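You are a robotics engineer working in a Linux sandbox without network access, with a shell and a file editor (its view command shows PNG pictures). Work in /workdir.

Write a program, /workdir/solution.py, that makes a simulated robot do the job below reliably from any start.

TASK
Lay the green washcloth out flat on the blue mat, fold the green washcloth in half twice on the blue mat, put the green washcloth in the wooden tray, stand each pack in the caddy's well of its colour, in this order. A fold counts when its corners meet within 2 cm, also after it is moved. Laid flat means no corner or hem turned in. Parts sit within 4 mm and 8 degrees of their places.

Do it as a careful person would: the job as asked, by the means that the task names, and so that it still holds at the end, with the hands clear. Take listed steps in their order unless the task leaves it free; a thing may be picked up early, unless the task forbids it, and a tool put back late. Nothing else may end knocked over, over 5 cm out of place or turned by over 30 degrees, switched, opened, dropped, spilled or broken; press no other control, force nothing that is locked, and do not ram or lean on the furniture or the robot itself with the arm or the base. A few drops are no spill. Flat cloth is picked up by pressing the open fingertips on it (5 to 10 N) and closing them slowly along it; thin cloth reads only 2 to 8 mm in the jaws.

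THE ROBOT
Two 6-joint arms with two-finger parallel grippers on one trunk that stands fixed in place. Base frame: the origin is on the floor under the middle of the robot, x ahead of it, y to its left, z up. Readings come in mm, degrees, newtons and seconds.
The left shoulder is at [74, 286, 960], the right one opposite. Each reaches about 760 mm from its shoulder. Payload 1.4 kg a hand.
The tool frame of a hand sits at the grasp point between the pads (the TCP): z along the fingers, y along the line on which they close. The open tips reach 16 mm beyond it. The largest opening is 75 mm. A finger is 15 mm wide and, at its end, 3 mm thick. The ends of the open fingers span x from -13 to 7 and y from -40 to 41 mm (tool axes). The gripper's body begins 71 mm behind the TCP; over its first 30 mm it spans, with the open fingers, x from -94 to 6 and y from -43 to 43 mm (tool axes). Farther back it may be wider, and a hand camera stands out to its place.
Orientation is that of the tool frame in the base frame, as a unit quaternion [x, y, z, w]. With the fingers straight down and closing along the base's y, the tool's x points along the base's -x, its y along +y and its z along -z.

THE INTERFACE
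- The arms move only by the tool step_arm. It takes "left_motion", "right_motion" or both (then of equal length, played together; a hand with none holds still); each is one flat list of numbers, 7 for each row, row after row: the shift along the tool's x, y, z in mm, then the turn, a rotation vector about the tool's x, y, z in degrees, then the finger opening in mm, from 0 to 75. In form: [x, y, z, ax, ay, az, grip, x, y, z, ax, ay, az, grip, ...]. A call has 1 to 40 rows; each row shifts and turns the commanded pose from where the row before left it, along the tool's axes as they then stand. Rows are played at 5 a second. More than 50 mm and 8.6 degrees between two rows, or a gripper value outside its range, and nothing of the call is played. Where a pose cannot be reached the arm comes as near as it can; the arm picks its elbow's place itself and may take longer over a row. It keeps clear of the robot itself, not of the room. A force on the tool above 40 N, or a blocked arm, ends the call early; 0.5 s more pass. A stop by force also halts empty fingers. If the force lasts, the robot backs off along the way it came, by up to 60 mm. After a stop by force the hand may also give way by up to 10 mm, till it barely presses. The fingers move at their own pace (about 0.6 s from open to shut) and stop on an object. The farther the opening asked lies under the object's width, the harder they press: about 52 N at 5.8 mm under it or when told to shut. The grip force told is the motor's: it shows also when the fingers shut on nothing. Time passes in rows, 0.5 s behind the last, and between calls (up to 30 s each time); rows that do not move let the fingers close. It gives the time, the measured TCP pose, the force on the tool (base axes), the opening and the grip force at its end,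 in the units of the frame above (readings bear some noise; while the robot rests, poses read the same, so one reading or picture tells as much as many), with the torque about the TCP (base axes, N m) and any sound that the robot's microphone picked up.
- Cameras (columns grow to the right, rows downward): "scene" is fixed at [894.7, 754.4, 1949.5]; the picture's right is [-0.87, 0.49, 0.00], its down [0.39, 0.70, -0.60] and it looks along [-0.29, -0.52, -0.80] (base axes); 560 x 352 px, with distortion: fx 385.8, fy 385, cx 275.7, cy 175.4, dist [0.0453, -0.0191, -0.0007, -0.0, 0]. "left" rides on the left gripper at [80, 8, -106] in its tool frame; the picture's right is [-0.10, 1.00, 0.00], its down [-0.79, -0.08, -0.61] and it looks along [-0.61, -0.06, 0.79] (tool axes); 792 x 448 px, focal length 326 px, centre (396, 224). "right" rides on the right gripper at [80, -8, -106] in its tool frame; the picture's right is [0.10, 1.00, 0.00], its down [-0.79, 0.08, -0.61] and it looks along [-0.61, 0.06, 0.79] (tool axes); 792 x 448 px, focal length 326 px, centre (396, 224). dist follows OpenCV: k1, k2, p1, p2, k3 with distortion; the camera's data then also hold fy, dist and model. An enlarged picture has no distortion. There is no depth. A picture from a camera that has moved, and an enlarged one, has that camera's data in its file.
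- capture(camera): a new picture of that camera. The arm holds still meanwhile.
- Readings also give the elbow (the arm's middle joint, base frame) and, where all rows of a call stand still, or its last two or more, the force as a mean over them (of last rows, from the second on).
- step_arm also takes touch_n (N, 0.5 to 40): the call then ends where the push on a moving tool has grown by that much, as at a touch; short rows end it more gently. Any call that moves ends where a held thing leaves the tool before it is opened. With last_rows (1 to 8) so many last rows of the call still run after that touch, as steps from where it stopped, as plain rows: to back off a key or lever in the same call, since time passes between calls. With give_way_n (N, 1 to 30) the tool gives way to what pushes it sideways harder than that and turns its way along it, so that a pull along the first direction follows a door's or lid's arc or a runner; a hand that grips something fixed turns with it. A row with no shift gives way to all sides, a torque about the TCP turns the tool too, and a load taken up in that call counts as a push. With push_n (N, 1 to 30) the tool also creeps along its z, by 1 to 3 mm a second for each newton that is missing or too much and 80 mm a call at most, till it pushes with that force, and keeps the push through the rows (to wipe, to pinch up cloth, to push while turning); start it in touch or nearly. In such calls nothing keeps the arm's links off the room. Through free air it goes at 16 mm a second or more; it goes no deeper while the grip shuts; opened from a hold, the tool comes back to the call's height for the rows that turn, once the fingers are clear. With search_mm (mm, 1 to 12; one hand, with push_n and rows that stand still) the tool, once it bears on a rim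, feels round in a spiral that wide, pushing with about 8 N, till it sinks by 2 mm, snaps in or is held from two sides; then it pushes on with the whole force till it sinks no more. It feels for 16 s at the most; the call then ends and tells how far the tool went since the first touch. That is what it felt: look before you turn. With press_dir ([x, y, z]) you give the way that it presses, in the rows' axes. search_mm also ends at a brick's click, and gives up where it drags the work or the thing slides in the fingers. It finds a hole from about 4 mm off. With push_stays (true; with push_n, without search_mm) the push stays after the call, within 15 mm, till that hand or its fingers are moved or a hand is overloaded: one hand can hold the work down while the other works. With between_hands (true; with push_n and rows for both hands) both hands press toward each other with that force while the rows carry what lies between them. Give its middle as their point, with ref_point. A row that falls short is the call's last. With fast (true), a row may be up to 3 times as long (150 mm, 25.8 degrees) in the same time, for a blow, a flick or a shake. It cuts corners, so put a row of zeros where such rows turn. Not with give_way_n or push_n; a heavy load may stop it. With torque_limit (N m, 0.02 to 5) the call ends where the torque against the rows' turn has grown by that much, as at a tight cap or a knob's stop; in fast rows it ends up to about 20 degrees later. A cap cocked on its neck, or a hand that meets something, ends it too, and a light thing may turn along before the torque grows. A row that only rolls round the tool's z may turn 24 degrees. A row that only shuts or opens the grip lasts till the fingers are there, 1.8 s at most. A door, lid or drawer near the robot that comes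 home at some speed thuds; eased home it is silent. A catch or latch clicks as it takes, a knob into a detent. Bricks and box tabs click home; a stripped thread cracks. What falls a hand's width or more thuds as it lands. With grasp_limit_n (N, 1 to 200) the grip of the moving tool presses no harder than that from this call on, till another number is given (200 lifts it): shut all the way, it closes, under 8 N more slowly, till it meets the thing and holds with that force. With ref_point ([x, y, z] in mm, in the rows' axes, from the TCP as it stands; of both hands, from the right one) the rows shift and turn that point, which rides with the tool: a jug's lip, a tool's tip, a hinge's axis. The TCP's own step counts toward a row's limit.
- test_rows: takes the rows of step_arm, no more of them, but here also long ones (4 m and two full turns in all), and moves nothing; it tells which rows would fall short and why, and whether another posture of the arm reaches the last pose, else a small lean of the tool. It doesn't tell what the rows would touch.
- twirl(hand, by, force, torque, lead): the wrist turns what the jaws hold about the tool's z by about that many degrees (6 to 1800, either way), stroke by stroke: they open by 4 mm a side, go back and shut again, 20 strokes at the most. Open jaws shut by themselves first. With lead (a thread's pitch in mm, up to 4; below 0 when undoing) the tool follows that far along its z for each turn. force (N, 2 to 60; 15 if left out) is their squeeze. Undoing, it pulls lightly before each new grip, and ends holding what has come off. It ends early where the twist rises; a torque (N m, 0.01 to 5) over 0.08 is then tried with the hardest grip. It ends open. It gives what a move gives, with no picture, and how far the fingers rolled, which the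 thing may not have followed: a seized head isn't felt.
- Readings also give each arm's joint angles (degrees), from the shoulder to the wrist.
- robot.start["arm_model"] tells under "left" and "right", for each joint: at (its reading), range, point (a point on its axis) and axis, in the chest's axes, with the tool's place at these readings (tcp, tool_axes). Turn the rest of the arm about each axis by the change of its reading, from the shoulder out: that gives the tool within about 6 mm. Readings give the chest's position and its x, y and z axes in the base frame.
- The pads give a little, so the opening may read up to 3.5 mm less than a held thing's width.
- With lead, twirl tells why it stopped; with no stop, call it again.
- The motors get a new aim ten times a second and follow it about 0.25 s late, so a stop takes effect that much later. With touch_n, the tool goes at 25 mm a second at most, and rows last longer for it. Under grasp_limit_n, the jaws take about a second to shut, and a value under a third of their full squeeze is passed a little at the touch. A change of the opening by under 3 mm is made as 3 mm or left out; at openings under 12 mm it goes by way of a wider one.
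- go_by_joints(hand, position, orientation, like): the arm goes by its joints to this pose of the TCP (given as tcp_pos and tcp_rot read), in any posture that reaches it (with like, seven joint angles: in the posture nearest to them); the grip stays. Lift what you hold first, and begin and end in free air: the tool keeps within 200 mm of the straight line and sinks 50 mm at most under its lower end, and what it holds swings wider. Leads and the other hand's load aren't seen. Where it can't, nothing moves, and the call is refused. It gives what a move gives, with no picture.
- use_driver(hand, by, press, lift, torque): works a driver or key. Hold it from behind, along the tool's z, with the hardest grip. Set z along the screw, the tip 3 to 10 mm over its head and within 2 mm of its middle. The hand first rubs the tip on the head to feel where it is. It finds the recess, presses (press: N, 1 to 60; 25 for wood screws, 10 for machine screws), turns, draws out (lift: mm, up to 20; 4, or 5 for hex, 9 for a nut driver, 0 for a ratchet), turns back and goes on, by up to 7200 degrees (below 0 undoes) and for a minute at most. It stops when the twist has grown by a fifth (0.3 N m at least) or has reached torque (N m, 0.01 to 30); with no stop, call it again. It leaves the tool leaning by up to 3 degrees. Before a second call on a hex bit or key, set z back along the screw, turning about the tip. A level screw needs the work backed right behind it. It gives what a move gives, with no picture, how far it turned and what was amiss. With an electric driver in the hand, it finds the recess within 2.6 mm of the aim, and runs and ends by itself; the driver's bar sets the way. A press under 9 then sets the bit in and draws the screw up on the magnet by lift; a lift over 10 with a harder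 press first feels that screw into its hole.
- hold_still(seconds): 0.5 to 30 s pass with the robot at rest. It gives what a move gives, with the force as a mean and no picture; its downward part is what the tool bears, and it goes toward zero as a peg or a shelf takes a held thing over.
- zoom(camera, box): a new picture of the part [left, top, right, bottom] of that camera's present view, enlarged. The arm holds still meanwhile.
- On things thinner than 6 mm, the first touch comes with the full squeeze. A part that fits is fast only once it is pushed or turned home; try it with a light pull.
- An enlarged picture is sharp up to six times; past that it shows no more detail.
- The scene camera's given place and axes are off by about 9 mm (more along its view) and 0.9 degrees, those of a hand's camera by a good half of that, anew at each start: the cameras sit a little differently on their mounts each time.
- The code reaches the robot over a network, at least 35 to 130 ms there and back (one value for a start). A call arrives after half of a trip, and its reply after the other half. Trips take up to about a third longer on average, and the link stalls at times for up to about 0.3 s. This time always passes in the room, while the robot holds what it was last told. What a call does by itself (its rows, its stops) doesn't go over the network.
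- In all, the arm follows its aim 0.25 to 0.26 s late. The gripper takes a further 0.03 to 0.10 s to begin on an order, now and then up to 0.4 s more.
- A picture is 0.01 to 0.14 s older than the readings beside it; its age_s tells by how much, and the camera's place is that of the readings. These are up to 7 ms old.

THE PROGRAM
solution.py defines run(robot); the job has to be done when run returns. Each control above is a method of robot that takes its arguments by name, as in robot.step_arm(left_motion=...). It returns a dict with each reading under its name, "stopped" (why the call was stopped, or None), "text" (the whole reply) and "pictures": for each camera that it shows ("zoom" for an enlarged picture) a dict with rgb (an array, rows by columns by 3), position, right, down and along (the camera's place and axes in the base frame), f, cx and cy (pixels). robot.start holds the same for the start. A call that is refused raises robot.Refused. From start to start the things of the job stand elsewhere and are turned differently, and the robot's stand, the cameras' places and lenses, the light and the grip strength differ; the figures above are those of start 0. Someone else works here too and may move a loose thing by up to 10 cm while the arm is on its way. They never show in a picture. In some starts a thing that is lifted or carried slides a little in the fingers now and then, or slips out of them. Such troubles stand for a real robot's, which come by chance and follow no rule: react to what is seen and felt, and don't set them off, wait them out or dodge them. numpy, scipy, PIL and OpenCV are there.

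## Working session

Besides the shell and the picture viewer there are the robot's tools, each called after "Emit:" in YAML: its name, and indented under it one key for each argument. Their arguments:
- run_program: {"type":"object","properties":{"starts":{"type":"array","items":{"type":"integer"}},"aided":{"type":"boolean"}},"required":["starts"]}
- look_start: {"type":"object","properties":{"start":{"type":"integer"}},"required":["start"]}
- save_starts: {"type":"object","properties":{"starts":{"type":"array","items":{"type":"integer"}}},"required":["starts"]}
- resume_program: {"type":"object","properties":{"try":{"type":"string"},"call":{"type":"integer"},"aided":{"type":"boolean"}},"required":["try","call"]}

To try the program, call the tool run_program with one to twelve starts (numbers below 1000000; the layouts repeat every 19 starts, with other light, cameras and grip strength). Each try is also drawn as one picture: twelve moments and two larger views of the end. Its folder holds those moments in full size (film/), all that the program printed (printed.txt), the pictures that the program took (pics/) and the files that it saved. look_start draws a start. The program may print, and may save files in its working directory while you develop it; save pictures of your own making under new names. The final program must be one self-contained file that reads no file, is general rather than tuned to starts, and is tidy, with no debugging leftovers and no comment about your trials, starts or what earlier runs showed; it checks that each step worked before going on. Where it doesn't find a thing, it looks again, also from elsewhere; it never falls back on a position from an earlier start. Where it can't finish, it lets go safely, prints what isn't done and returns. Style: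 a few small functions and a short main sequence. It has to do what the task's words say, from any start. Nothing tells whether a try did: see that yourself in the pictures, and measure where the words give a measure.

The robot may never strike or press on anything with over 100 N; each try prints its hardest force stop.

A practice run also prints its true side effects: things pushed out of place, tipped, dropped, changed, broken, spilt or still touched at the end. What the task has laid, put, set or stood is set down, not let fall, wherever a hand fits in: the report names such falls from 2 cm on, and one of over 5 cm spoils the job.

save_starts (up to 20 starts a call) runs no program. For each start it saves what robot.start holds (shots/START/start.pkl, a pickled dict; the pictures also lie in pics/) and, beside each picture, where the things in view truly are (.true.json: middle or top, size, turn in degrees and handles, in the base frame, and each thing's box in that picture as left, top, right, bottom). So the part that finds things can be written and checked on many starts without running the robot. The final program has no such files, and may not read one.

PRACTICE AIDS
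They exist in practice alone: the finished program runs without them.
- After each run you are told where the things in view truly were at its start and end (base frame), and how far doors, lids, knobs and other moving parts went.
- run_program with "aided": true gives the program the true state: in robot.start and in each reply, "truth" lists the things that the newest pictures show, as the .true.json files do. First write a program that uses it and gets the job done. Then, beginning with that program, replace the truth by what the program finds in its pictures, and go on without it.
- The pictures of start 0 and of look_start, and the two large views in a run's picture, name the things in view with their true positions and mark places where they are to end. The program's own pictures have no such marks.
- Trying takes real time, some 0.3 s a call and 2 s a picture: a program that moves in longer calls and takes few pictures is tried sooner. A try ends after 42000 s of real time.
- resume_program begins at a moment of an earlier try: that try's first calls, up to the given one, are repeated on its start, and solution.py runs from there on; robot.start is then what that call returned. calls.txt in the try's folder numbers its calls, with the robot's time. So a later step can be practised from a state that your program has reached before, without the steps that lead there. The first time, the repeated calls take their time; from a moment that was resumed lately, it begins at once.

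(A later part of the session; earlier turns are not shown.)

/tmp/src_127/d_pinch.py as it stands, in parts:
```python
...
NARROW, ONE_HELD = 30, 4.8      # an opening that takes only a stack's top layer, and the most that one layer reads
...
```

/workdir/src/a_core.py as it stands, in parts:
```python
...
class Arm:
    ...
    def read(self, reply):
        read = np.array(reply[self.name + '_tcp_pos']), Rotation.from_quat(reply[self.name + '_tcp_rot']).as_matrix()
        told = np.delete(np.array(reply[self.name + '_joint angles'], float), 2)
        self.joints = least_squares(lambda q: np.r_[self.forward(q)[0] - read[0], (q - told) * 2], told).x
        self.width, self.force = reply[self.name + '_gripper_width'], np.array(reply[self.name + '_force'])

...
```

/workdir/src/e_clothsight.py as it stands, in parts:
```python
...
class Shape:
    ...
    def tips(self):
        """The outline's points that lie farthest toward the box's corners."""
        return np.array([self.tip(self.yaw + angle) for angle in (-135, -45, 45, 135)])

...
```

```bash
cd /workdir && cat src/i_main.py && cat src/f_cloth.py
```

```text
# ---------------------------------------------------------------- the job

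def stand_down(rig):
    """Set down on the mat whatever a hand still holds, and take both hands out of the way."""
    for arm in rig.arms:
        if holds(arm) and rig.mat is not None:
            above = at(on_mat(rig, np.array([400, 100 * arm.side]), 100), PACKS_TOP + 90), arm.aim[1]
            rig.move({arm: [lifted(arm, arm.aim, above[0][2])]}, 18)
            rig.swing({arm: above}, 25)
            rig.move({arm: [(at(above[0], TABLE + 25), above[1])]}, 10, touch_n=8)
            let_go(rig, [arm], min(75.0, arm.width + 25))
        rig.move({arm: [lifted(arm, arm.aim, PACKS_TOP + 50)]}, 18)
        rig.swing({arm: parked(arm)})


def run(robot):
    rig = Rig(robot)
    undone = ['fold the washcloth and put it in the tray', 'stand the packs in their wells']
    try:
        views = calibrate(rig)
        find_wall(rig, views)
        see_tray(rig, views)
        put_cloth_away(rig)
        undone.pop(0)
        stand_packs(rig)
        print('All done.')
    except Exception as trouble:
        print(f'Not done: {"; ".join(undone)} ({trouble}).')
    try:
        stand_down(rig)
    except (GiveUp, robot.Refused) as trouble:
        print(f'The hands could not be taken out of the way ({trouble}).')
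# ---------------------------------------------------------------- laying the cloth flat

CORNER_INSET, HEM_SPAN = 22.0, 192.0
HANGING = [(280, 285), (305, 262)]      # the held hem's way, as (distance from its last place, height)
LAYING = [(255, 220), (140, 120), (55, 46), (15, 20), (15, 10)]


def is_square(cloth):
    tips = cloth.tips()
    sides, diagonals = (norm(tips - np.roll(tips, k, 0)) for k in (1, 2))
    return cloth.area > 0.965 * CLOTH ** 2 and sides.min() > CLOTH - 18 and diagonals.min() > 1.35 * CLOTH


def lies_flat(rig, cloth):
    """Whether the cloth is a whole square, laid where and how the folds need it."""
    return (is_square(cloth) and abs(cloth.yaw - rig.mat[2]) < 9 and norm(cloth.centre - flat_place(rig)) < 40
            and off_mat(rig, cloth.outline) < 0 and hem_spots(rig, cloth.tips()[[3, 0]], 1)[0] < np.inf)


def off_mat(rig, points):
    """How far the farthest of the points lies beyond the mat's edge."""
    return (np.abs((points - rig.mat[:2]) @ turn('z', rig.mat[2])[:2, :2]) - MAT_SIZE / 2).max()


def both_hands(rig, points, way, width):
    """How awkward it is for the hands to pinch a left and a right point, infinite if they cannot, and their spots."""
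    yaw = heading(points[0] - points[1]) - 90
    effort, spots = abs(yaw) / 3, {}
    if abs(yaw) > 62 or points[:, 0].min() < rig.mat[0] - MAT_SIZE[0] / 2 - 15:
        return np.inf, None
    for arm, point in zip(rig.arms, points):
        R = leaning(arm, point, PINCH_HEIGHTS, yaw - 10 * arm.side * way, most=45)
        if R is None or clearance(tip_pose(point, TABLE, R), width, cloth_blocks(rig)) < 9:
            return np.inf, None
        effort, spots[arm] = effort + 0.6 * tilt_of(R), (point, R)
    return effort, spots


def hem_spots(rig, corners, way):
    """The same for the corners of the near (way is 1) or the far (-1) hem."""
    yaw = heading(corners[0] - corners[1]) - 90
    return both_hands(rig, corners + 15 * way * toward(yaw) + np.outer([-10, 10], toward(yaw + 90)), way, 48)


def hem_doubt(cloth, first, last):
    """How unlike a whole hem the outline is from one of its corners to another; infinite if it cannot be one."""
    (i, _, blunt), (j, _, blunter) = first, last
    hem = np.roll(cloth.outline, -i, 0)[:(j - i) % len(cloth.outline) + 1]
    axes = turn('z', heading(hem[-1] - hem[0]))[:2, :2]
    chord, bow = norm(hem[-1] - hem[0]), np.abs((hem - hem[0]) @ axes[:, 1]).max()
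    sticks_out = np.abs((cloth.outline - (hem[0] + hem[-1]) / 2) @ axes[:, 0]).max() - CLOTH / 2
    if 236 < 2 * len(hem) < 285 and chord > 220 and bow < 30 and sticks_out < 32 and max(blunt, blunter) < 70:
        return blunt + blunter + bow + 2 * max(0, sticks_out - 8)
    return np.inf


def hem_plans(rig, cloth):
    """Hems that lie open along the outline, as (cost, their left and right corner, way)."""
    for first, last in itertools.permutations(cloth.corners(), 2):
        doubt, corners = hem_doubt(cloth, first, last), cloth.outline[[first[0], last[0]]]
        way = 1 if corners[0, 1] > corners[1, 1] else -1
        if doubt < np.inf:
            yield doubt + hem_spots(rig, corners[::way], way)[0], corners[::way], way


def take_hem(rig, corners, way):
    """Pinch both corners of a hem after a close look at each; tells whether both hands hold."""
    yaw, spots = heading(corners[0] - corners[1]) - 90, hem_spots(rig, corners, way)[1]
    if spots is None:
        return False
    hover(rig, spots, 48)
    for arm, corner in zip(rig.arms, corners):
        seen = free_corner(rig.look(arm), yaw + arm.side * (90 + 45 * way), corner, 45)
        if seen is not None:
            spots[arm] = spots[arm][0] + seen - corner, spots[arm][1]
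    return pinch(rig, spots, corners.mean(0)) or set_down(rig, rig.arms)


def hang_up(rig, span, way, place, stops=(), rest=6):
    """Lift what both hands hold to over a place, turning it square to the mat."""
    left, right = (arm.tip[:2] for arm in rig.arms)
    start, turned, yaw = (left + right) / 2, heading(left - right) - 90, rig.mat[2]
    lift = [(start + (place - start) * part, turned + wrap(yaw - turned) * part, 70 + 215 * part) for part in np.linspace(0, 1, 5)]
    return carry_hem(rig, span, way, lift + list(stops), rest=rest)


def spread_out(rig, way, span=HEM_SPAN, hanging=False):
    """Let the cloth hang still from both hands, and lay it on the mat by drawing it after them."""
    trail, yaw = way * toward(rig.mat[2]), rig.mat[2]
    hem = flat_place(rig) - trail * CLOTH / 2 + toward(yaw + 90) * max(0, span - HEM_SPAN) / 2
    hang, lay = ([(hem + trail * out, yaw, up) for out, up in stops] for stops in (HANGING, LAYING))
    hung = carry_hem(rig, span, way, hang, rest=6) if hanging else hang_up(rig, span, way, hem + 150 * trail, hang)
    if not (hung and carry_hem(rig, span, way, lay, 30)):
        return set_down(rig, rig.arms)
    let_go(rig, rig.arms, 40, hem)
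    return True


def stretch_plans(rig, cloth):
    """Pairs of far-apart corners to stretch a folded cloth by, as (cost, left and right point, spots or None)."""
    for first, last in itertools.combinations(cloth.corners(), 2):
        points = np.array(sorted((cloth.outline[k] + 34 * inward for k, inward, _ in (first, last)), key=lambda p: -p[1]))
        if norm(points[0] - points[1]) > 168:
            doubt = min(hem_doubt(cloth, first, last), hem_doubt(cloth, last, first),
                        170 + first[2] + last[2] - 0.3 * norm(points[0] - points[1]))
            effort, spots = both_hands(rig, points, 1, NARROW)
            yield doubt + min(effort, 70), points, spots


def stretch(rig, spots):
    """Take the top layer at two spots, pull it taut in the air, shake it out and lay it down."""
    def apart():
        return norm(rig.left.tip - rig.right.tip)

    hover(rig, spots, NARROW)
    if not pinch_top(rig, spots):
        return set_down(rig, rig.arms)
    span, yaw, place = apart(), rig.mat[2], flat_place(rig) + [-40, 25]
    held = hang_up(rig, span, 1, place, rest=2)
    while held and span < min(310, apart() + 26):       # the soft arms stay behind once the cloth is taut
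        span += 15
        held = carry_hem(rig, span, 1, [(place, yaw, 285)], rest=2)
    span = max(168, apart())
    shake = [(place + side * toward(yaw), yaw, 285) for side in (40, -40) * 4]
    return held and carry_hem(rig, span, 1, shake, 44) and spread_out(rig, 1, span, True) or set_down(rig, rig.arms)


def prospect(rig, centre, goal):
    """The effort of taking a near hem once the cloth has been drawn to a goal, where it trails as a square, more or less."""
    efforts = []
    for shift, turned in (([0, 0], 0), ([-20, 0], 7), ([20, 0], -7), ([0, -20], -7), ([0, 20], 7)):
        axis = heading(goal - centre) + turned
        square = rectangle(goal + shift - 150 * toward(axis), (CLOTH, CLOTH), axis + 45)
        to_tray = norm(np.linspace(square, np.roll(square, 1, 0), 5) - rig.tray.centre).min()
        effort = min(hem_spots(rig, square[[k - 1, k]], 1)[0] for k in range(4))
        efforts.append(min(effort, 100) + 0.5 * max(0, 0.6 * TRAY - to_tray))
    return np.mean(efforts)


def is_stack(cloth):
    return 0.8 * cloth.size.prod() < cloth.area < 0.6 * CLOTH ** 2


def grips_on(rig, cloth):
    """Where to pinch the cloth, as (point, the way inward, doubt, opening); a narrow pinch takes a stack's top layer alone."""
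    if is_stack(cloth):     # its free corners are nearest to the left arm
        inwards = [toward(cloth.yaw + angle) for angle in (45, 135, -135, -45)]
        return [(tip + 38 * inward, inward, 0.3 * norm(tip - rig.left.base[:2]), NARROW) for tip, inward in zip(cloth.tips(), inwards)]
    return ([(cloth.outline[k] + CORNER_INSET * inward, inward, blunt, 50) for k, inward, blunt in cloth.corners()]
            + [(p + 25 * unit(cloth.centre - p), unit(cloth.centre - p), 130, 50) for p in cloth.outline[::40]])


def drag_plans(rig, cloth):
    """Ways to draw the cloth out by a corner, onto the mat or back off it, as (cost, hand, spot, opening, last pose)."""
    blocks = cloth_blocks(rig)
    goals = [rig.mat[:2] + offset for offset in itertools.product(range(-150, 181, 30), range(-120, 91, 30))]
    goals = [(goal, prospect(rig, cloth.centre, goal)) for goal in goals if 280 < goal[0] < 640]
    goals = sorted(goals, key=lambda goal: goal[1])[:24] + [(np.array([max(340, rig.mat[0] - 110), rig.mat[1] + 400]), 90)]
    for (point, inward, blunt, width), arm in itertools.product(grips_on(rig, cloth), rig.arms):
        for awkward, R in hand_poses(arm, point, PINCH_HEIGHTS, heading(inward), blocks, width, 45, 180)[:1]:
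            for goal, dearer in goals:
                against = abs(wrap(heading(goal - point) - heading(point - cloth.centre)))
                cost = blunt + dearer + 0.3 * against + max(0, against - 80) + 0.4 * max(0, 320 - norm(goal - point))
                yaw = yaw_of(R) + np.clip(wrap(heading(cloth.centre - goal) - heading(inward)), -45, 45)
                for later, last in hand_poses(arm, goal, [TABLE + 12], yaw, blocks, 30, 90)[:1]:
                    later += 3 * max(0, tilt_of(last) - 36)
                    yield cost + 0.6 * awkward + 0.3 * later, arm, (point, R), width, tip_pose(goal, TABLE + 28, last)


def drag(rig, arm, spot, width, last, high):
    """Draw the cloth low over the table, where it springs open as it trails; a stack is first hung up."""
    hover(rig, {arm: spot}, width)
    if not (pinch_top if width == NARROW else pinch)(rig, {arm: spot}):
        return set_down(rig, [arm])
    point, R = spot
    way = np.linspace(at(point, TRAY_TOP), at(last[0], TRAY_TOP), 30)
    high = high or min(block.distance(way).min() for block in cloth_blocks(rig)[1:]) < 25
    if not (rig.move({arm: [tip_pose(point, TABLE + (240 if high else 28), R)]}) and rig.swing({arm: last}, 25, 0)):
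        return set_down(rig, [arm])
    rig.move({arm: [shifted(arm.aim, -UP * 16)]}, rest=1)
    let_go(rig, [arm])
    return True


def in_tray(rig, cloth):
    return norm(cloth.centre - rig.tray.centre) < 50


def diagonal(rig, pad):
    """The heading across a pad, from where the cloth's four corners lie."""
    laid = heading(tray_plan(rig)[0]) if in_tray(rig, pad) else pad.yaw - 45
    return laid + wrap(pad.yaw + 45 - laid, 90)


def unfold(rig, pad):
    """Hang a pad up by the end of its upper half, and draw it over the mat to lie as a strip, open toward the robot."""
    arm, across, plans = rig.left, diagonal(rig, pad), []
    for along, askew in itertools.product((62, 45, 28), (0, 90)):
        point = pad.tip(across + 180) + 34 * toward(across - 45) + along * toward(across + 45)
        poses = hand_poses(arm, point, (TABLE + 20, HOVER), across + 45 - askew, cloth_blocks(rig), 42, 45)
        plans += [(cost - along + askew / 6, point, R) for cost, R in poses]
    if not plans:
        return False
    _, point, R = min(plans, key=lambda plan: plan[0])
    hover(rig, {arm: (point, R)}, 42)
    last = facing(yaw_of(R) - across - 45, min(tilt_of(R), 36))
    lay = [tip_pose(flat_place(rig) + [-25, 105 - out], TABLE + up, last) for out, up in ((245, 270), (220, 205), (45, 38), (0, 14))]
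    if (pinch_top(rig, {arm: (point, R)}, ONE_HELD, 8.3) and rig.move({arm: [tip_pose(point, TABLE + 60, R)]}, 10)
            and rig.swing({arm: nearest_in_reach(arm, tip_pose(point + 40 * toward(across - 45), TABLE + 280, R), 66)}, 20, 0)
            and rig.swing({arm: lay[0]}, 25, 5) and holds(arm)):
        rig.move({arm: lay[1:]}, 22, rest=1)
    set_down(rig, [arm])
    return True


def lay_flat(rig):
    """Draw or stretch the cloth open until a hem can be taken, and lay it out by that; gives its outline."""
    chance, tried = np.random.default_rng(0), []

    def cheapest(plans):
        return min((plan for plan in plans if plan[0] < np.inf), default=None,
                   key=lambda plan: plan[0] + chance.normal(0, min(4 * len(tried), 20)))

    def repeated(count, *kinds):
        return sum(kind in kinds for kind in tried[-count:]) == count

    while len(tried) < 30:
        cloth = see_cloth(rig)
        share, slid = cloth.area / CLOTH ** 2, tried[-1:] == ['slide']
        if lies_flat(rig, cloth):
            return cloth
        stuck = repeated(7, 1, -1, 'stretch', 'slide')
        hems = hem_plans(rig, cloth) if share > 0.6 and not stuck and not repeated(5 if share > 0.9 else 4, 1, -1) else ()
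        hem = cheapest((cost + 80 * (tried[-1:] == [way]), corners, way) for cost, corners, way in hems)
        pairs = stretch_plans(rig, cloth) if (tried or is_stack(cloth)) and not stuck and not repeated(3, 'stretch') else ()
        pair = cheapest(plan for plan in pairs if plan[-1] or not slid)
        if is_square(cloth) and not slid and slide(rig, cloth, flat_place(rig), rig.mat[2] - cloth.yaw):
            tried.append('slide')
        elif (in_tray(rig, cloth) or share < 0.4 and is_stack(cloth)) and not repeated(2, 'unfold') and unfold(rig, cloth):
            tried.append('unfold')
        elif hem:
            tried.append(hem[-1])
            if take_hem(rig, *hem[1:]):
                spread_out(rig, hem[-1])
        elif pair and pair[-1]:
            tried.append('stretch')
            stretch(rig, pair[-1])
        elif pair and slide(rig, cloth, flat_place(rig), wrap(90 - heading(pair[1][0] - pair[1][1]), 180)):
            tried.append('slide')
        else:
            tried.append('drag')
            plan = cheapest(drag_plans(rig, cloth))
            if plan:
                drag(rig, *plan[1:], high=len(tried) > 1 and share < 0.6 or is_stack(cloth))
    raise GiveUp('the washcloth could not be laid flat')


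# ---------------------------------------------------------------- folding it and putting it away

PEEKS = [(115, 100), (92, 82)], [(72, 70)], [(58, 63)]      # the held hem's way back, with a look after each part
TOP_LAYER_SHIFT = 6.5       # leftward; the second fold takes it up
SQUEEZE_TILT, LAYING_TILT = 18, 30      # an upright hand shears the pad's layers, a flatter one misses the lowest
PAD_INSET, PAD_OPENING = 22.0, 44
FLAP_GRIP, FLAP_FOOT, FLAP_RISE, FLAP_OPENING = np.array([38.0, 19]), np.array([44.0, -38.5]), 78.0, 58


def fold_once(rig, cloth):
    """Hang the cloth up by its near corners, lay its free half away from the robot and bring them back onto the free hem."""
    yaw = cloth.yaw
    if not take_hem(rig, cloth.tips()[[3, 0]], 1):
        return False
    left, right = (arm.tip[:2] for arm in rig.arms)
    hem = (left + right) / 2

    def carry(*stops, toe=1, step=25.0):
        return carry_hem(rig, norm(left - right), toe, [(hem + out * toward(yaw), yaw, up) for out, up in stops], step)

    carry((5, 120))
    for toe, stops in itertools.product((1, -2.5, -1, -2.5), PEEKS):
        if stops is PEEKS[0]:       # a corner may turn under as it lands; it hangs otherwise from hands turned outward
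            carry((-25, 270), (-20, 240), (35, 197), (105, 135), toe=toe)
        if not carry(*stops):
            return set_down(rig, rig.arms)
        free = free_hem(rig, yaw)
        if free and (free[0] - hem) @ toward(yaw) < 75:
            break
    else:
        spread_out(rig, 1)
        return False
    hem, yaw = free
    carry((36, 48))
    hem, yaw = free_hem(rig, yaw) or free
    hem = hem + TOP_LAYER_SHIFT * toward(yaw + 90)
    carry((16, 30), (4.5, 14), step=12)
    rig.settle(rig.arms, 1.5, 1)
    let_go(rig, rig.arms, 40, hem)
    return True


def free_hem(rig, yaw):
    """The middle and the heading of the hem that lies under the two hands; None unless both its corners show."""
    left = free_corner(rig.look(rig.left), yaw + 135, rig.left.tip, 130)
    right = None if left is None else free_corner(rig.look(rig.right), yaw - 135, rig.right.tip, 130)
    if right is not None and -6 < norm(left - right) - CLOTH < 10:
        return (left + right) / 2, heading(left - right) - 90
    return None


def flap_plan(rig, right, left):
    """The better hand to carry a strip's near right corner onto its near left: (cost, hand, first spot, last spot)."""
    yaw, plans = heading(left - right) - 90, [(np.inf, None, None, None)]
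    axes = turn('z', yaw)[:2, :2]
    for arm in rig.arms:
        start, goal = right + axes @ FLAP_GRIP, left + axes @ FLAP_FOOT
        first = leaning(arm, start, PINCH_HEIGHTS, yaw, most=48, roll=7)      # the outer finger reaches down to the mat
        pitch = 0 if first is None else max(0, int(np.degrees(np.arcsin(abs(first[2, 0])))) - 4)      # pitching drags the lower half
        last = leaning(arm, goal, (TABLE + 15, TABLE + 100), yaw, pitch, 48, roll=-50)
        spots = (start, first), (goal, last)
        if all(R is not None and clearance(tip_pose(p, TABLE + 15, R), FLAP_OPENING, cloth_blocks(rig)) > 4 for p, R in spots):
            plans.append((max(72 * abs(first[2, 0]), 93 * abs(last[2, 0])) + 8 * (arm is rig.right), arm, *spots))
    return min(plans, key=lambda plan: plan[0])


def strip_places(rig, strip):
    """Where on the mat the strip could lie for its fold, as (cost, centre, yaw)."""
    for x, y, yaw in itertools.product(range(-140, 41, 20), range(-20, 41, 12), range(-30, 31, 10)):
        box = rectangle(rig.mat[:2] + [x, y], strip.size, yaw)
        if off_mat(rig, box) < -6:
            effort = 12 + 0.05 * norm(box.mean(0) - strip.centre) + 0.2 * abs(yaw - strip.yaw)
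            yield flap_plan(rig, box[0], box[3])[0] + effort, box.mean(0), yaw


def take_flap(rig, arm, strip, spot):
    """Pinch the strip's right end after a close look at it; tells whether both its layers are held."""
    hover(rig, {arm: spot}, FLAP_OPENING)
    fit = realign(strip, rig.look(arm), strip.squared(-135), 100)
    held = fit is not None and pinch(rig, {arm: (spot[0] + fit[:2], spot[1])}, strip.centre) and arm.width > ONE_HELD
    return held or set_down(rig, [arm])


def fold_again(rig, strip):
    """Carry the strip's right end over to its left, leaning the hand so that the flap springs open flat."""
    right, left = strip.squared(-135), strip.squared(135)
    cost, arm, spot, end = flap_plan(rig, right, left)
    cost = np.inf if off_mat(rig, strip.outline) > 2 else cost
    if cost > 26:
        better, centre, yaw = min(strip_places(rig, strip), key=lambda place: place[0])
        if better < cost and slide(rig, strip, centre, yaw - strip.yaw):
            return False
    if arm is None or not take_flap(rig, arm, strip, spot):
        return False
    first, (goal, last) = spot[1], end
    foot = goal - left + 14 * toward(strip.yaw) * (toward(strip.yaw) @ (last - first)[:2, 2])      # pitching swings the flap's end
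    start = arm.tip[:2]

    def arc(parts, moved):
        poses, turned = [], turn('z', moved[2])
        for part in parts:
            R = turned @ between((start, first), (start, last), part)[1]
            point = start + (left + moved[:2] + turned[:2, :2] @ foot - start) * (1 - np.cos(np.pi * part)) / 2
            poses.append((at(point, TABLE + 18 + FLAP_RISE * np.sin(np.pi * part)) - R @ TIP, R))
        return rig.move({arm: poses}, 15, rest=1) and holds(arm)

    if not arc(np.linspace(0.1, 0.8, 8), at(15 * unit(right - left), 0)):
        return set_down(rig, [arm])
    moved = np.zeros(3)
    for look in range(4):       # the lower half may slide a little with each move of the flap
        fit = realign(strip, rig.look(arm), left, 100, moved)
        change, moved = (0, moved) if fit is None else (norm((fit - moved)[:2]), fit)
        if look and change < 3:
            break
        arc([0.91], moved)
    arc([1], moved)
    rig.settle([arm], 1.5, 1)
    slip_out(rig, arm, 36)
    return True


def tray_plan(rig):
    """The best way to end with the pad inside the tray, as (the way from the held corner across the pad, last pose)."""
    arm, tray, blocks, plans = rig.left, rig.tray, cloth_blocks(rig), []
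    for off, nearer, z in itertools.product(range(-45, 46, 5), (0, 12, 24), range(2, 42, 6)):
        yaw = arm.bearing(tray.centre) + off
        middle = tray.centre - toward(arm.bearing(tray.centre)) * nearer
        corners = (rectangle(middle, (120, 120), yaw + 45) - tray.centre) @ turn('z', tray.yaw)[:2, :2]
        room, point = TRAY / 2 - 5 - np.abs(corners).max(), middle - toward(yaw) * (85 - PAD_INSET)
        R = leaning(arm, point, [TRAY_FLOOR + z], yaw, LAYING_TILT, 62) if room > 8 else None
        if R is not None and clearance(tip_pose(point, TRAY_FLOOR + z, R), PAD_OPENING, blocks) > 6:
            plans.append((1.2 * z + 0.6 * tilt_of(R) - room + 0.1 * abs(off), toward(yaw), tip_pose(point, TRAY_FLOOR + z, R)))
    if not plans:
        raise GiveUp('the wooden tray is out of reach')
    return min(plans, key=lambda plan: plan[0])[1:]


def nearest_in_reach(arm, pose, most_tilt):
    for back in range(0, 300, 8):
        nearer = shifted(pose, -back * at(toward(arm.bearing(pose[0])), 0))
        R = leaning(arm, nearer[0] + nearer[1] @ TIP, [nearer[0][2]], yaw_of(pose[1]), int(tilt_of(pose[1])), most_tilt)
        if R is not None:
            return tip_pose(nearer[0] + nearer[1] @ TIP, nearer[0][2], R)
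    return pose


def view_corners(rig, pad):
    """Hover over where the cloth's four corners lie: that place, the hand's orientation and how far left each visible tip is."""
    arm, inward, corner = rig.left, toward(pad.yaw - 45), pad.squared(135)
    corner = corner + inward * ((pad.tip(pad.yaw + 135) - corner) @ inward)
    for lean in sorted(range(0, 40, 3), key=lambda lean: abs(lean - SQUEEZE_TILT)):
        spot = corner + PAD_INSET * inward, facing(pad.yaw - 45, lean)
        poses = [tip_pose(spot[0], z, spot[1]) for z in PINCH_HEIGHTS]
        if all(arm.reaches(pose) and clearance(shifted(pose, [-12, 0, 0]), 75, cloth_blocks(rig)) > 9 for pose in poses):
            hover(rig, {arm: spot}, 75)
            tips = tips_near(close_look(rig, arm, ring(corner, 48, TABLE + 8)), corner, 36)
            return corner, spot[1], (tips - corner) @ toward(pad.yaw + 45)
    return None


def take_pad(rig, arm, pad):
    """Squeeze the cloth's four corners and lift them; tells whether all of them came along."""
    seen = view_corners(rig, pad)
    if seen is None:
        return False
    corner, R, tips = seen
    fit, inward = realign(pad, rig.look(arm), corner, 100), toward(pad.yaw - 45)
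    corner = corner + np.clip(min(tips, default=-7) + 4, -12, 4) * toward(pad.yaw + 45)     # the lowest corner lies rightmost
    point = corner + PAD_INSET * inward
    if fit is None or norm(fit[:2]) > 20 or not pinch(rig, {arm: (point, R)}, layers=4):
        return set_down(rig, [arm])
    rig.move({arm: [tip_pose(point, TABLE + 50, R)]}, 15, rest=1)
    view = rig.look(arm)
    if not holds(arm) or sample(is_cloth(view), view.pixels(ring(corner + 14 * inward, 8, ONE_LAYER[0]))).mean() > 0.3:
        rig.move({arm: [tip_pose(point, TABLE + 5, R)]}, 10)
        let_go(rig, [arm], PAD_OPENING)
        return False
    return rig.move({arm: [tip_pose(point + 50 * inward, TABLE + 215, R)]}, 15)


def into_tray(rig, pad):
    """Carry the pad by its four corners, and lay it in the tray by drawing it back."""
    arm = rig.left
    see_tray(rig)
    across, last = tray_plan(rig)
    if not take_pad(rig, arm, pad):
        return False
    lay = [nearest_in_reach(arm, shifted(last, at(across * out, up)), 66) for out, up in ((130, 200), (130, 115), (50, 35))]
    if not (holds(arm) and rig.swing({arm: lay[0]}, 20) and holds(arm)
            and rig.move({arm: lay[1:] + [last]}, 15, rest=1)):
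        return set_down(rig, [arm])
    arm.grip = arm.width
    rig.set_grip([arm], PAD_OPENING, rows=10)
    above = shifted(last, UP * 70)
    rig.move({arm: [shifted(last, UP * 12 - 15 * last[1][:, 2]), shifted(above, -30 * last[1][:, 2])]}, 12)
    arm.grip = 0.0
    pat = tip_pose(last[0] + last[1] @ TIP, TRAY_FLOOR + 10, last[1])       # smooths the ridge that the fingers left
    rig.move({arm: [above, pat, above]}, 10)
    return True


def is_strip(rig, cloth):
    return cloth.fills([115, 240], [150, 288], 32) and cloth.area > 0.488 * CLOTH ** 2


def is_pad(rig, cloth):
    """Whether the cloth is folded twice, within reach, and with its corners together."""
    seen = cloth.fills(115, 158, 28) and view_corners(rig, cloth)
    return bool(seen) and max(seen[2], default=0) - min(seen[2], default=0) < 17.5 and is_smooth(rig.look(rig.left), cloth)


def corner_gap(rig, pad):
    """How far apart the tips of the cloth's corners lie, seen from as nearly above as the hand can get."""
    arm, across = rig.left, diagonal(rig, pad)
    corner, arm.grip = pad.tip(across + 180), 0.0
    R = turn('z', arm.bearing(corner) - 90) @ turn('x', 32) @ facing(0, -21)
    poses = [(at(corner - back * toward(arm.bearing(corner)), TABLE + 215) - R @ arm.mount[0], R) for back in range(0, 200, 10)]
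    rig.swing({arm: next((pose for pose in poses if arm.reaches(pose, 5)), poses[-1])})
    tips = tips_near(close_look(rig, arm, ring(corner, 55, TABLE + 12)), corner, 38) @ toward(across + 90)
    return max(tips, default=0) - min(tips, default=0)


def is_put_away(rig, cloth):
    """Whether the pad lies in the tray, with no layer left behind to widen it and its corners still together."""
    return in_tray(rig, cloth) and cloth.fills(112, 165, 45) and cloth.size.prod() < 146 ** 2 and corner_gap(rig, cloth) < 17


def put_cloth_away(rig):
    """Lay the cloth flat, fold it twice and put it in the tray; a step that fails is repeated, or all is begun anew."""
    steps = (fold_once, fold_again, into_tray)
    states = ((lies_flat, ONE_LAYER), (is_strip, TWO_LAYERS), (is_pad, FOUR_LAYERS), (is_put_away, FOUR_LAYERS))
    done, cloth = 0, lay_flat(rig)
    for _ in range(36):
        done += steps[done](rig, cloth)
        cloth = see_cloth(rig, states[done][1])
        if not states[done][0](rig, cloth):
            done, cloth = 0, lay_flat(rig)
        if done == len(steps):
            return
    raise GiveUp('the washcloth could not be folded and put in the tray')
```

```bash
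cd /workdir && python3 - <<'E'
import re
def sub(f,a,b):
    s=open(f).read(); assert s.count(a)==1,(f,a,s.count(a)); open(f,'w').write(s.replace(a,b))
F='src/f_cloth.py'
sub(F,"70 + 215 * part) for part in np.linspace(0, 1, 5)]","70 + 215 * part)\n            for part in np.linspace(0, 1, 5)]")
sub(F,"rig.left.base[:2]), NARROW) for tip, inward in zip(cloth.tips(), inwards)]","rig.left.base[:2]), NARROW)\n                for tip, inward in zip(cloth.tips(), inwards)]")
sub(F,"TABLE + up, last) for out, up in ((245, 270), (220, 205), (45, 38), (0, 14))]","TABLE + up, last)\n           for out, up in ((245, 270), (220, 205), (45, 38), (0, 14))]")
sub(F,"        pitch = 0 if first is None else max(0, int(np.degrees(np.arcsin(abs(first[2, 0])))) - 4)      # pitching drags the lower half","        pitch = 0 if first is None else max(0, int(np.degrees(np.arcsin(abs(first[2, 0])))) - 4)      # more drags the lower half")
sub(F,"(last - first)[:2, 2])      # pitching swings the flap's end","(last - first)[:2, 2])      # pitching swings the flap")
E
sed -n 55,66p src/g_packsight.py
```

```text
        heights = np.array(body + [self.height - 8, self.height - 3])[:, None]
        radii = np.array([self.radius] * 5 + [self.cap] * 2)[:, None]
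        tangent, arc = np.arccos(np.minimum(radii / distance, 1)), np.radians([-60, -30, 0, 30, 60])[:, None]
        parts = ((heights, radii, tangent), (heights, radii, -tangent),
                 (0.7 - out, self.radius - 0.7, arc + np.pi * (level < 0)),
                 (self.height - 0.4 + out, self.cap - 0.4, arc + np.pi * (level > self.height)))
        return np.concatenate([feet + axes * height + (radius + out) * (front * np.cos(angle) + np.cross(axes, front) * np.sin(angle))
                               for height, radius, angle in parts], 1)


def all_packs():
    return [Pack('yellow', (165, 164, 74), 40, 110, 30, 87), Pack('teal', (50, 135, 148), 35, 100, 25, 78),
```

```bash
cd /workdir && python3 - <<'E'
def sub(f,a,b):
    s=open(f).read(); assert s.count(a)==1,(f,a,s.count(a)); open(f,'w').write(s.replace(a,b))
sub('src/g_packsight.py',"""        return np.concatenate([feet + axes * height + (radius + out) * (front * np.cos(angle) + np.cross(axes, front) * np.sin(angle))
""","""        side = np.cross(axes, front)
        return np.concatenate([feet + axes * height + (radius + out) * (front * np.cos(angle) + side * np.sin(angle))
""")
E
sed -n 46,64p src/g_packsight.py; cat src/[a-y]_*.py > solution.py; diff /tmp/solution_129.py solution.py; python3 dev/undef.py; python3 -c "import solution"; awk 'length>130' solution.py | wc -l; cp solution.py /tmp/solution_129.py; rm -rf /tmp/src_129; cp -r src /tmp/src_129
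```

```text
        return np.clip((along - 2 * np.maximum(across - 0.06 * np.abs(along), 0)) / norm(self.tint), 0, 0.8) / 0.8

    def outline(self, feet, axes, eye, out):
        """For rows of poses: points on the coloured parts of the outline seen from the eye, moved outward."""
        feet, axes = feet[:, None], axes[:, None]
        level = ((eye - feet) * axes).sum(-1, keepdims=True)
        front = eye - feet - level * axes
        distance, front = norm(front)[..., None], unit(front)
        body = [*np.linspace(5, 0.26 * self.height, 3), 0.7 * self.height, self.shoulder - 1]
        heights = np.array(body + [self.height - 8, self.height - 3])[:, None]
        radii = np.array([self.radius] * 5 + [self.cap] * 2)[:, None]
        tangent, arc = np.arccos(np.minimum(radii / distance, 1)), np.radians([-60, -30, 0, 30, 60])[:, None]
        parts = ((heights, radii, tangent), (heights, radii, -tangent),
                 (0.7 - out, self.radius - 0.7, arc + np.pi * (level < 0)),
                 (self.height - 0.4 + out, self.cap - 0.4, arc + np.pi * (level > self.height)))
        side = np.cross(axes, front)
        return np.concatenate([feet + axes * height + (radius + out) * (front * np.cos(angle) + side * np.sin(angle))
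                               for height, radius, angle in parts], 1)

1242c1242,1243
<     lift = [(start + (place - start) * part, turned + wrap(yaw - turned) * part, 70 + 215 * part) for part in np.linspace(0, 1, 5)]
---
>     lift = [(start + (place - start) * part, turned + wrap(yaw - turned) * part, 70 + 215 * part)
>             for part in np.linspace(0, 1, 5)]
1307c1308,1309
<         return [(tip + 38 * inward, inward, 0.3 * norm(tip - rig.left.base[:2]), NARROW) for tip, inward in zip(cloth.tips(), inwards)]
---
>         return [(tip + 38 * inward, inward, 0.3 * norm(tip - rig.left.base[:2]), NARROW)
>                 for tip, inward in zip(cloth.tips(), inwards)]
1366c1368,1369
<     lay = [tip_pose(flat_place(rig) + [-25, 105 - out], TABLE + up, last) for out, up in ((245, 270), (220, 205), (45, 38), (0, 14))]
---
>     lay = [tip_pose(flat_place(rig) + [-25, 105 - out], TABLE + up, last)
>            for out, up in ((245, 270), (220, 205), (45, 38), (0, 14))]
1475c1478
<         pitch = 0 if first is None else max(0, int(np.degrees(np.arcsin(abs(first[2, 0])))) - 4)      # pitching drags the lower half
---
>         pitch = 0 if first is None else max(0, int(np.degrees(np.arcsin(abs(first[2, 0])))) - 4)      # more drags the lower half
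1512c1515
<     foot = goal - left + 14 * toward(strip.yaw) * (toward(strip.yaw) @ (last - first)[:2, 2])      # pitching swings the flap's end
---
>     foot = goal - left + 14 * toward(strip.yaw) * (toward(strip.yaw) @ (last - first)[:2, 2])      # pitching swings the flap
1719c1722,1723
<         return np.concatenate([feet + axes * height + (radius + out) * (front * np.cos(angle) + np.cross(axes, front) * np.sin(angle))
---
>         side = np.cross(axes, front)
>         return np.concatenate([feet + axes * height + (radius + out) * (front * np.cos(angle) + side * np.sin(angle))
undefined: set()
unused: []
0
```

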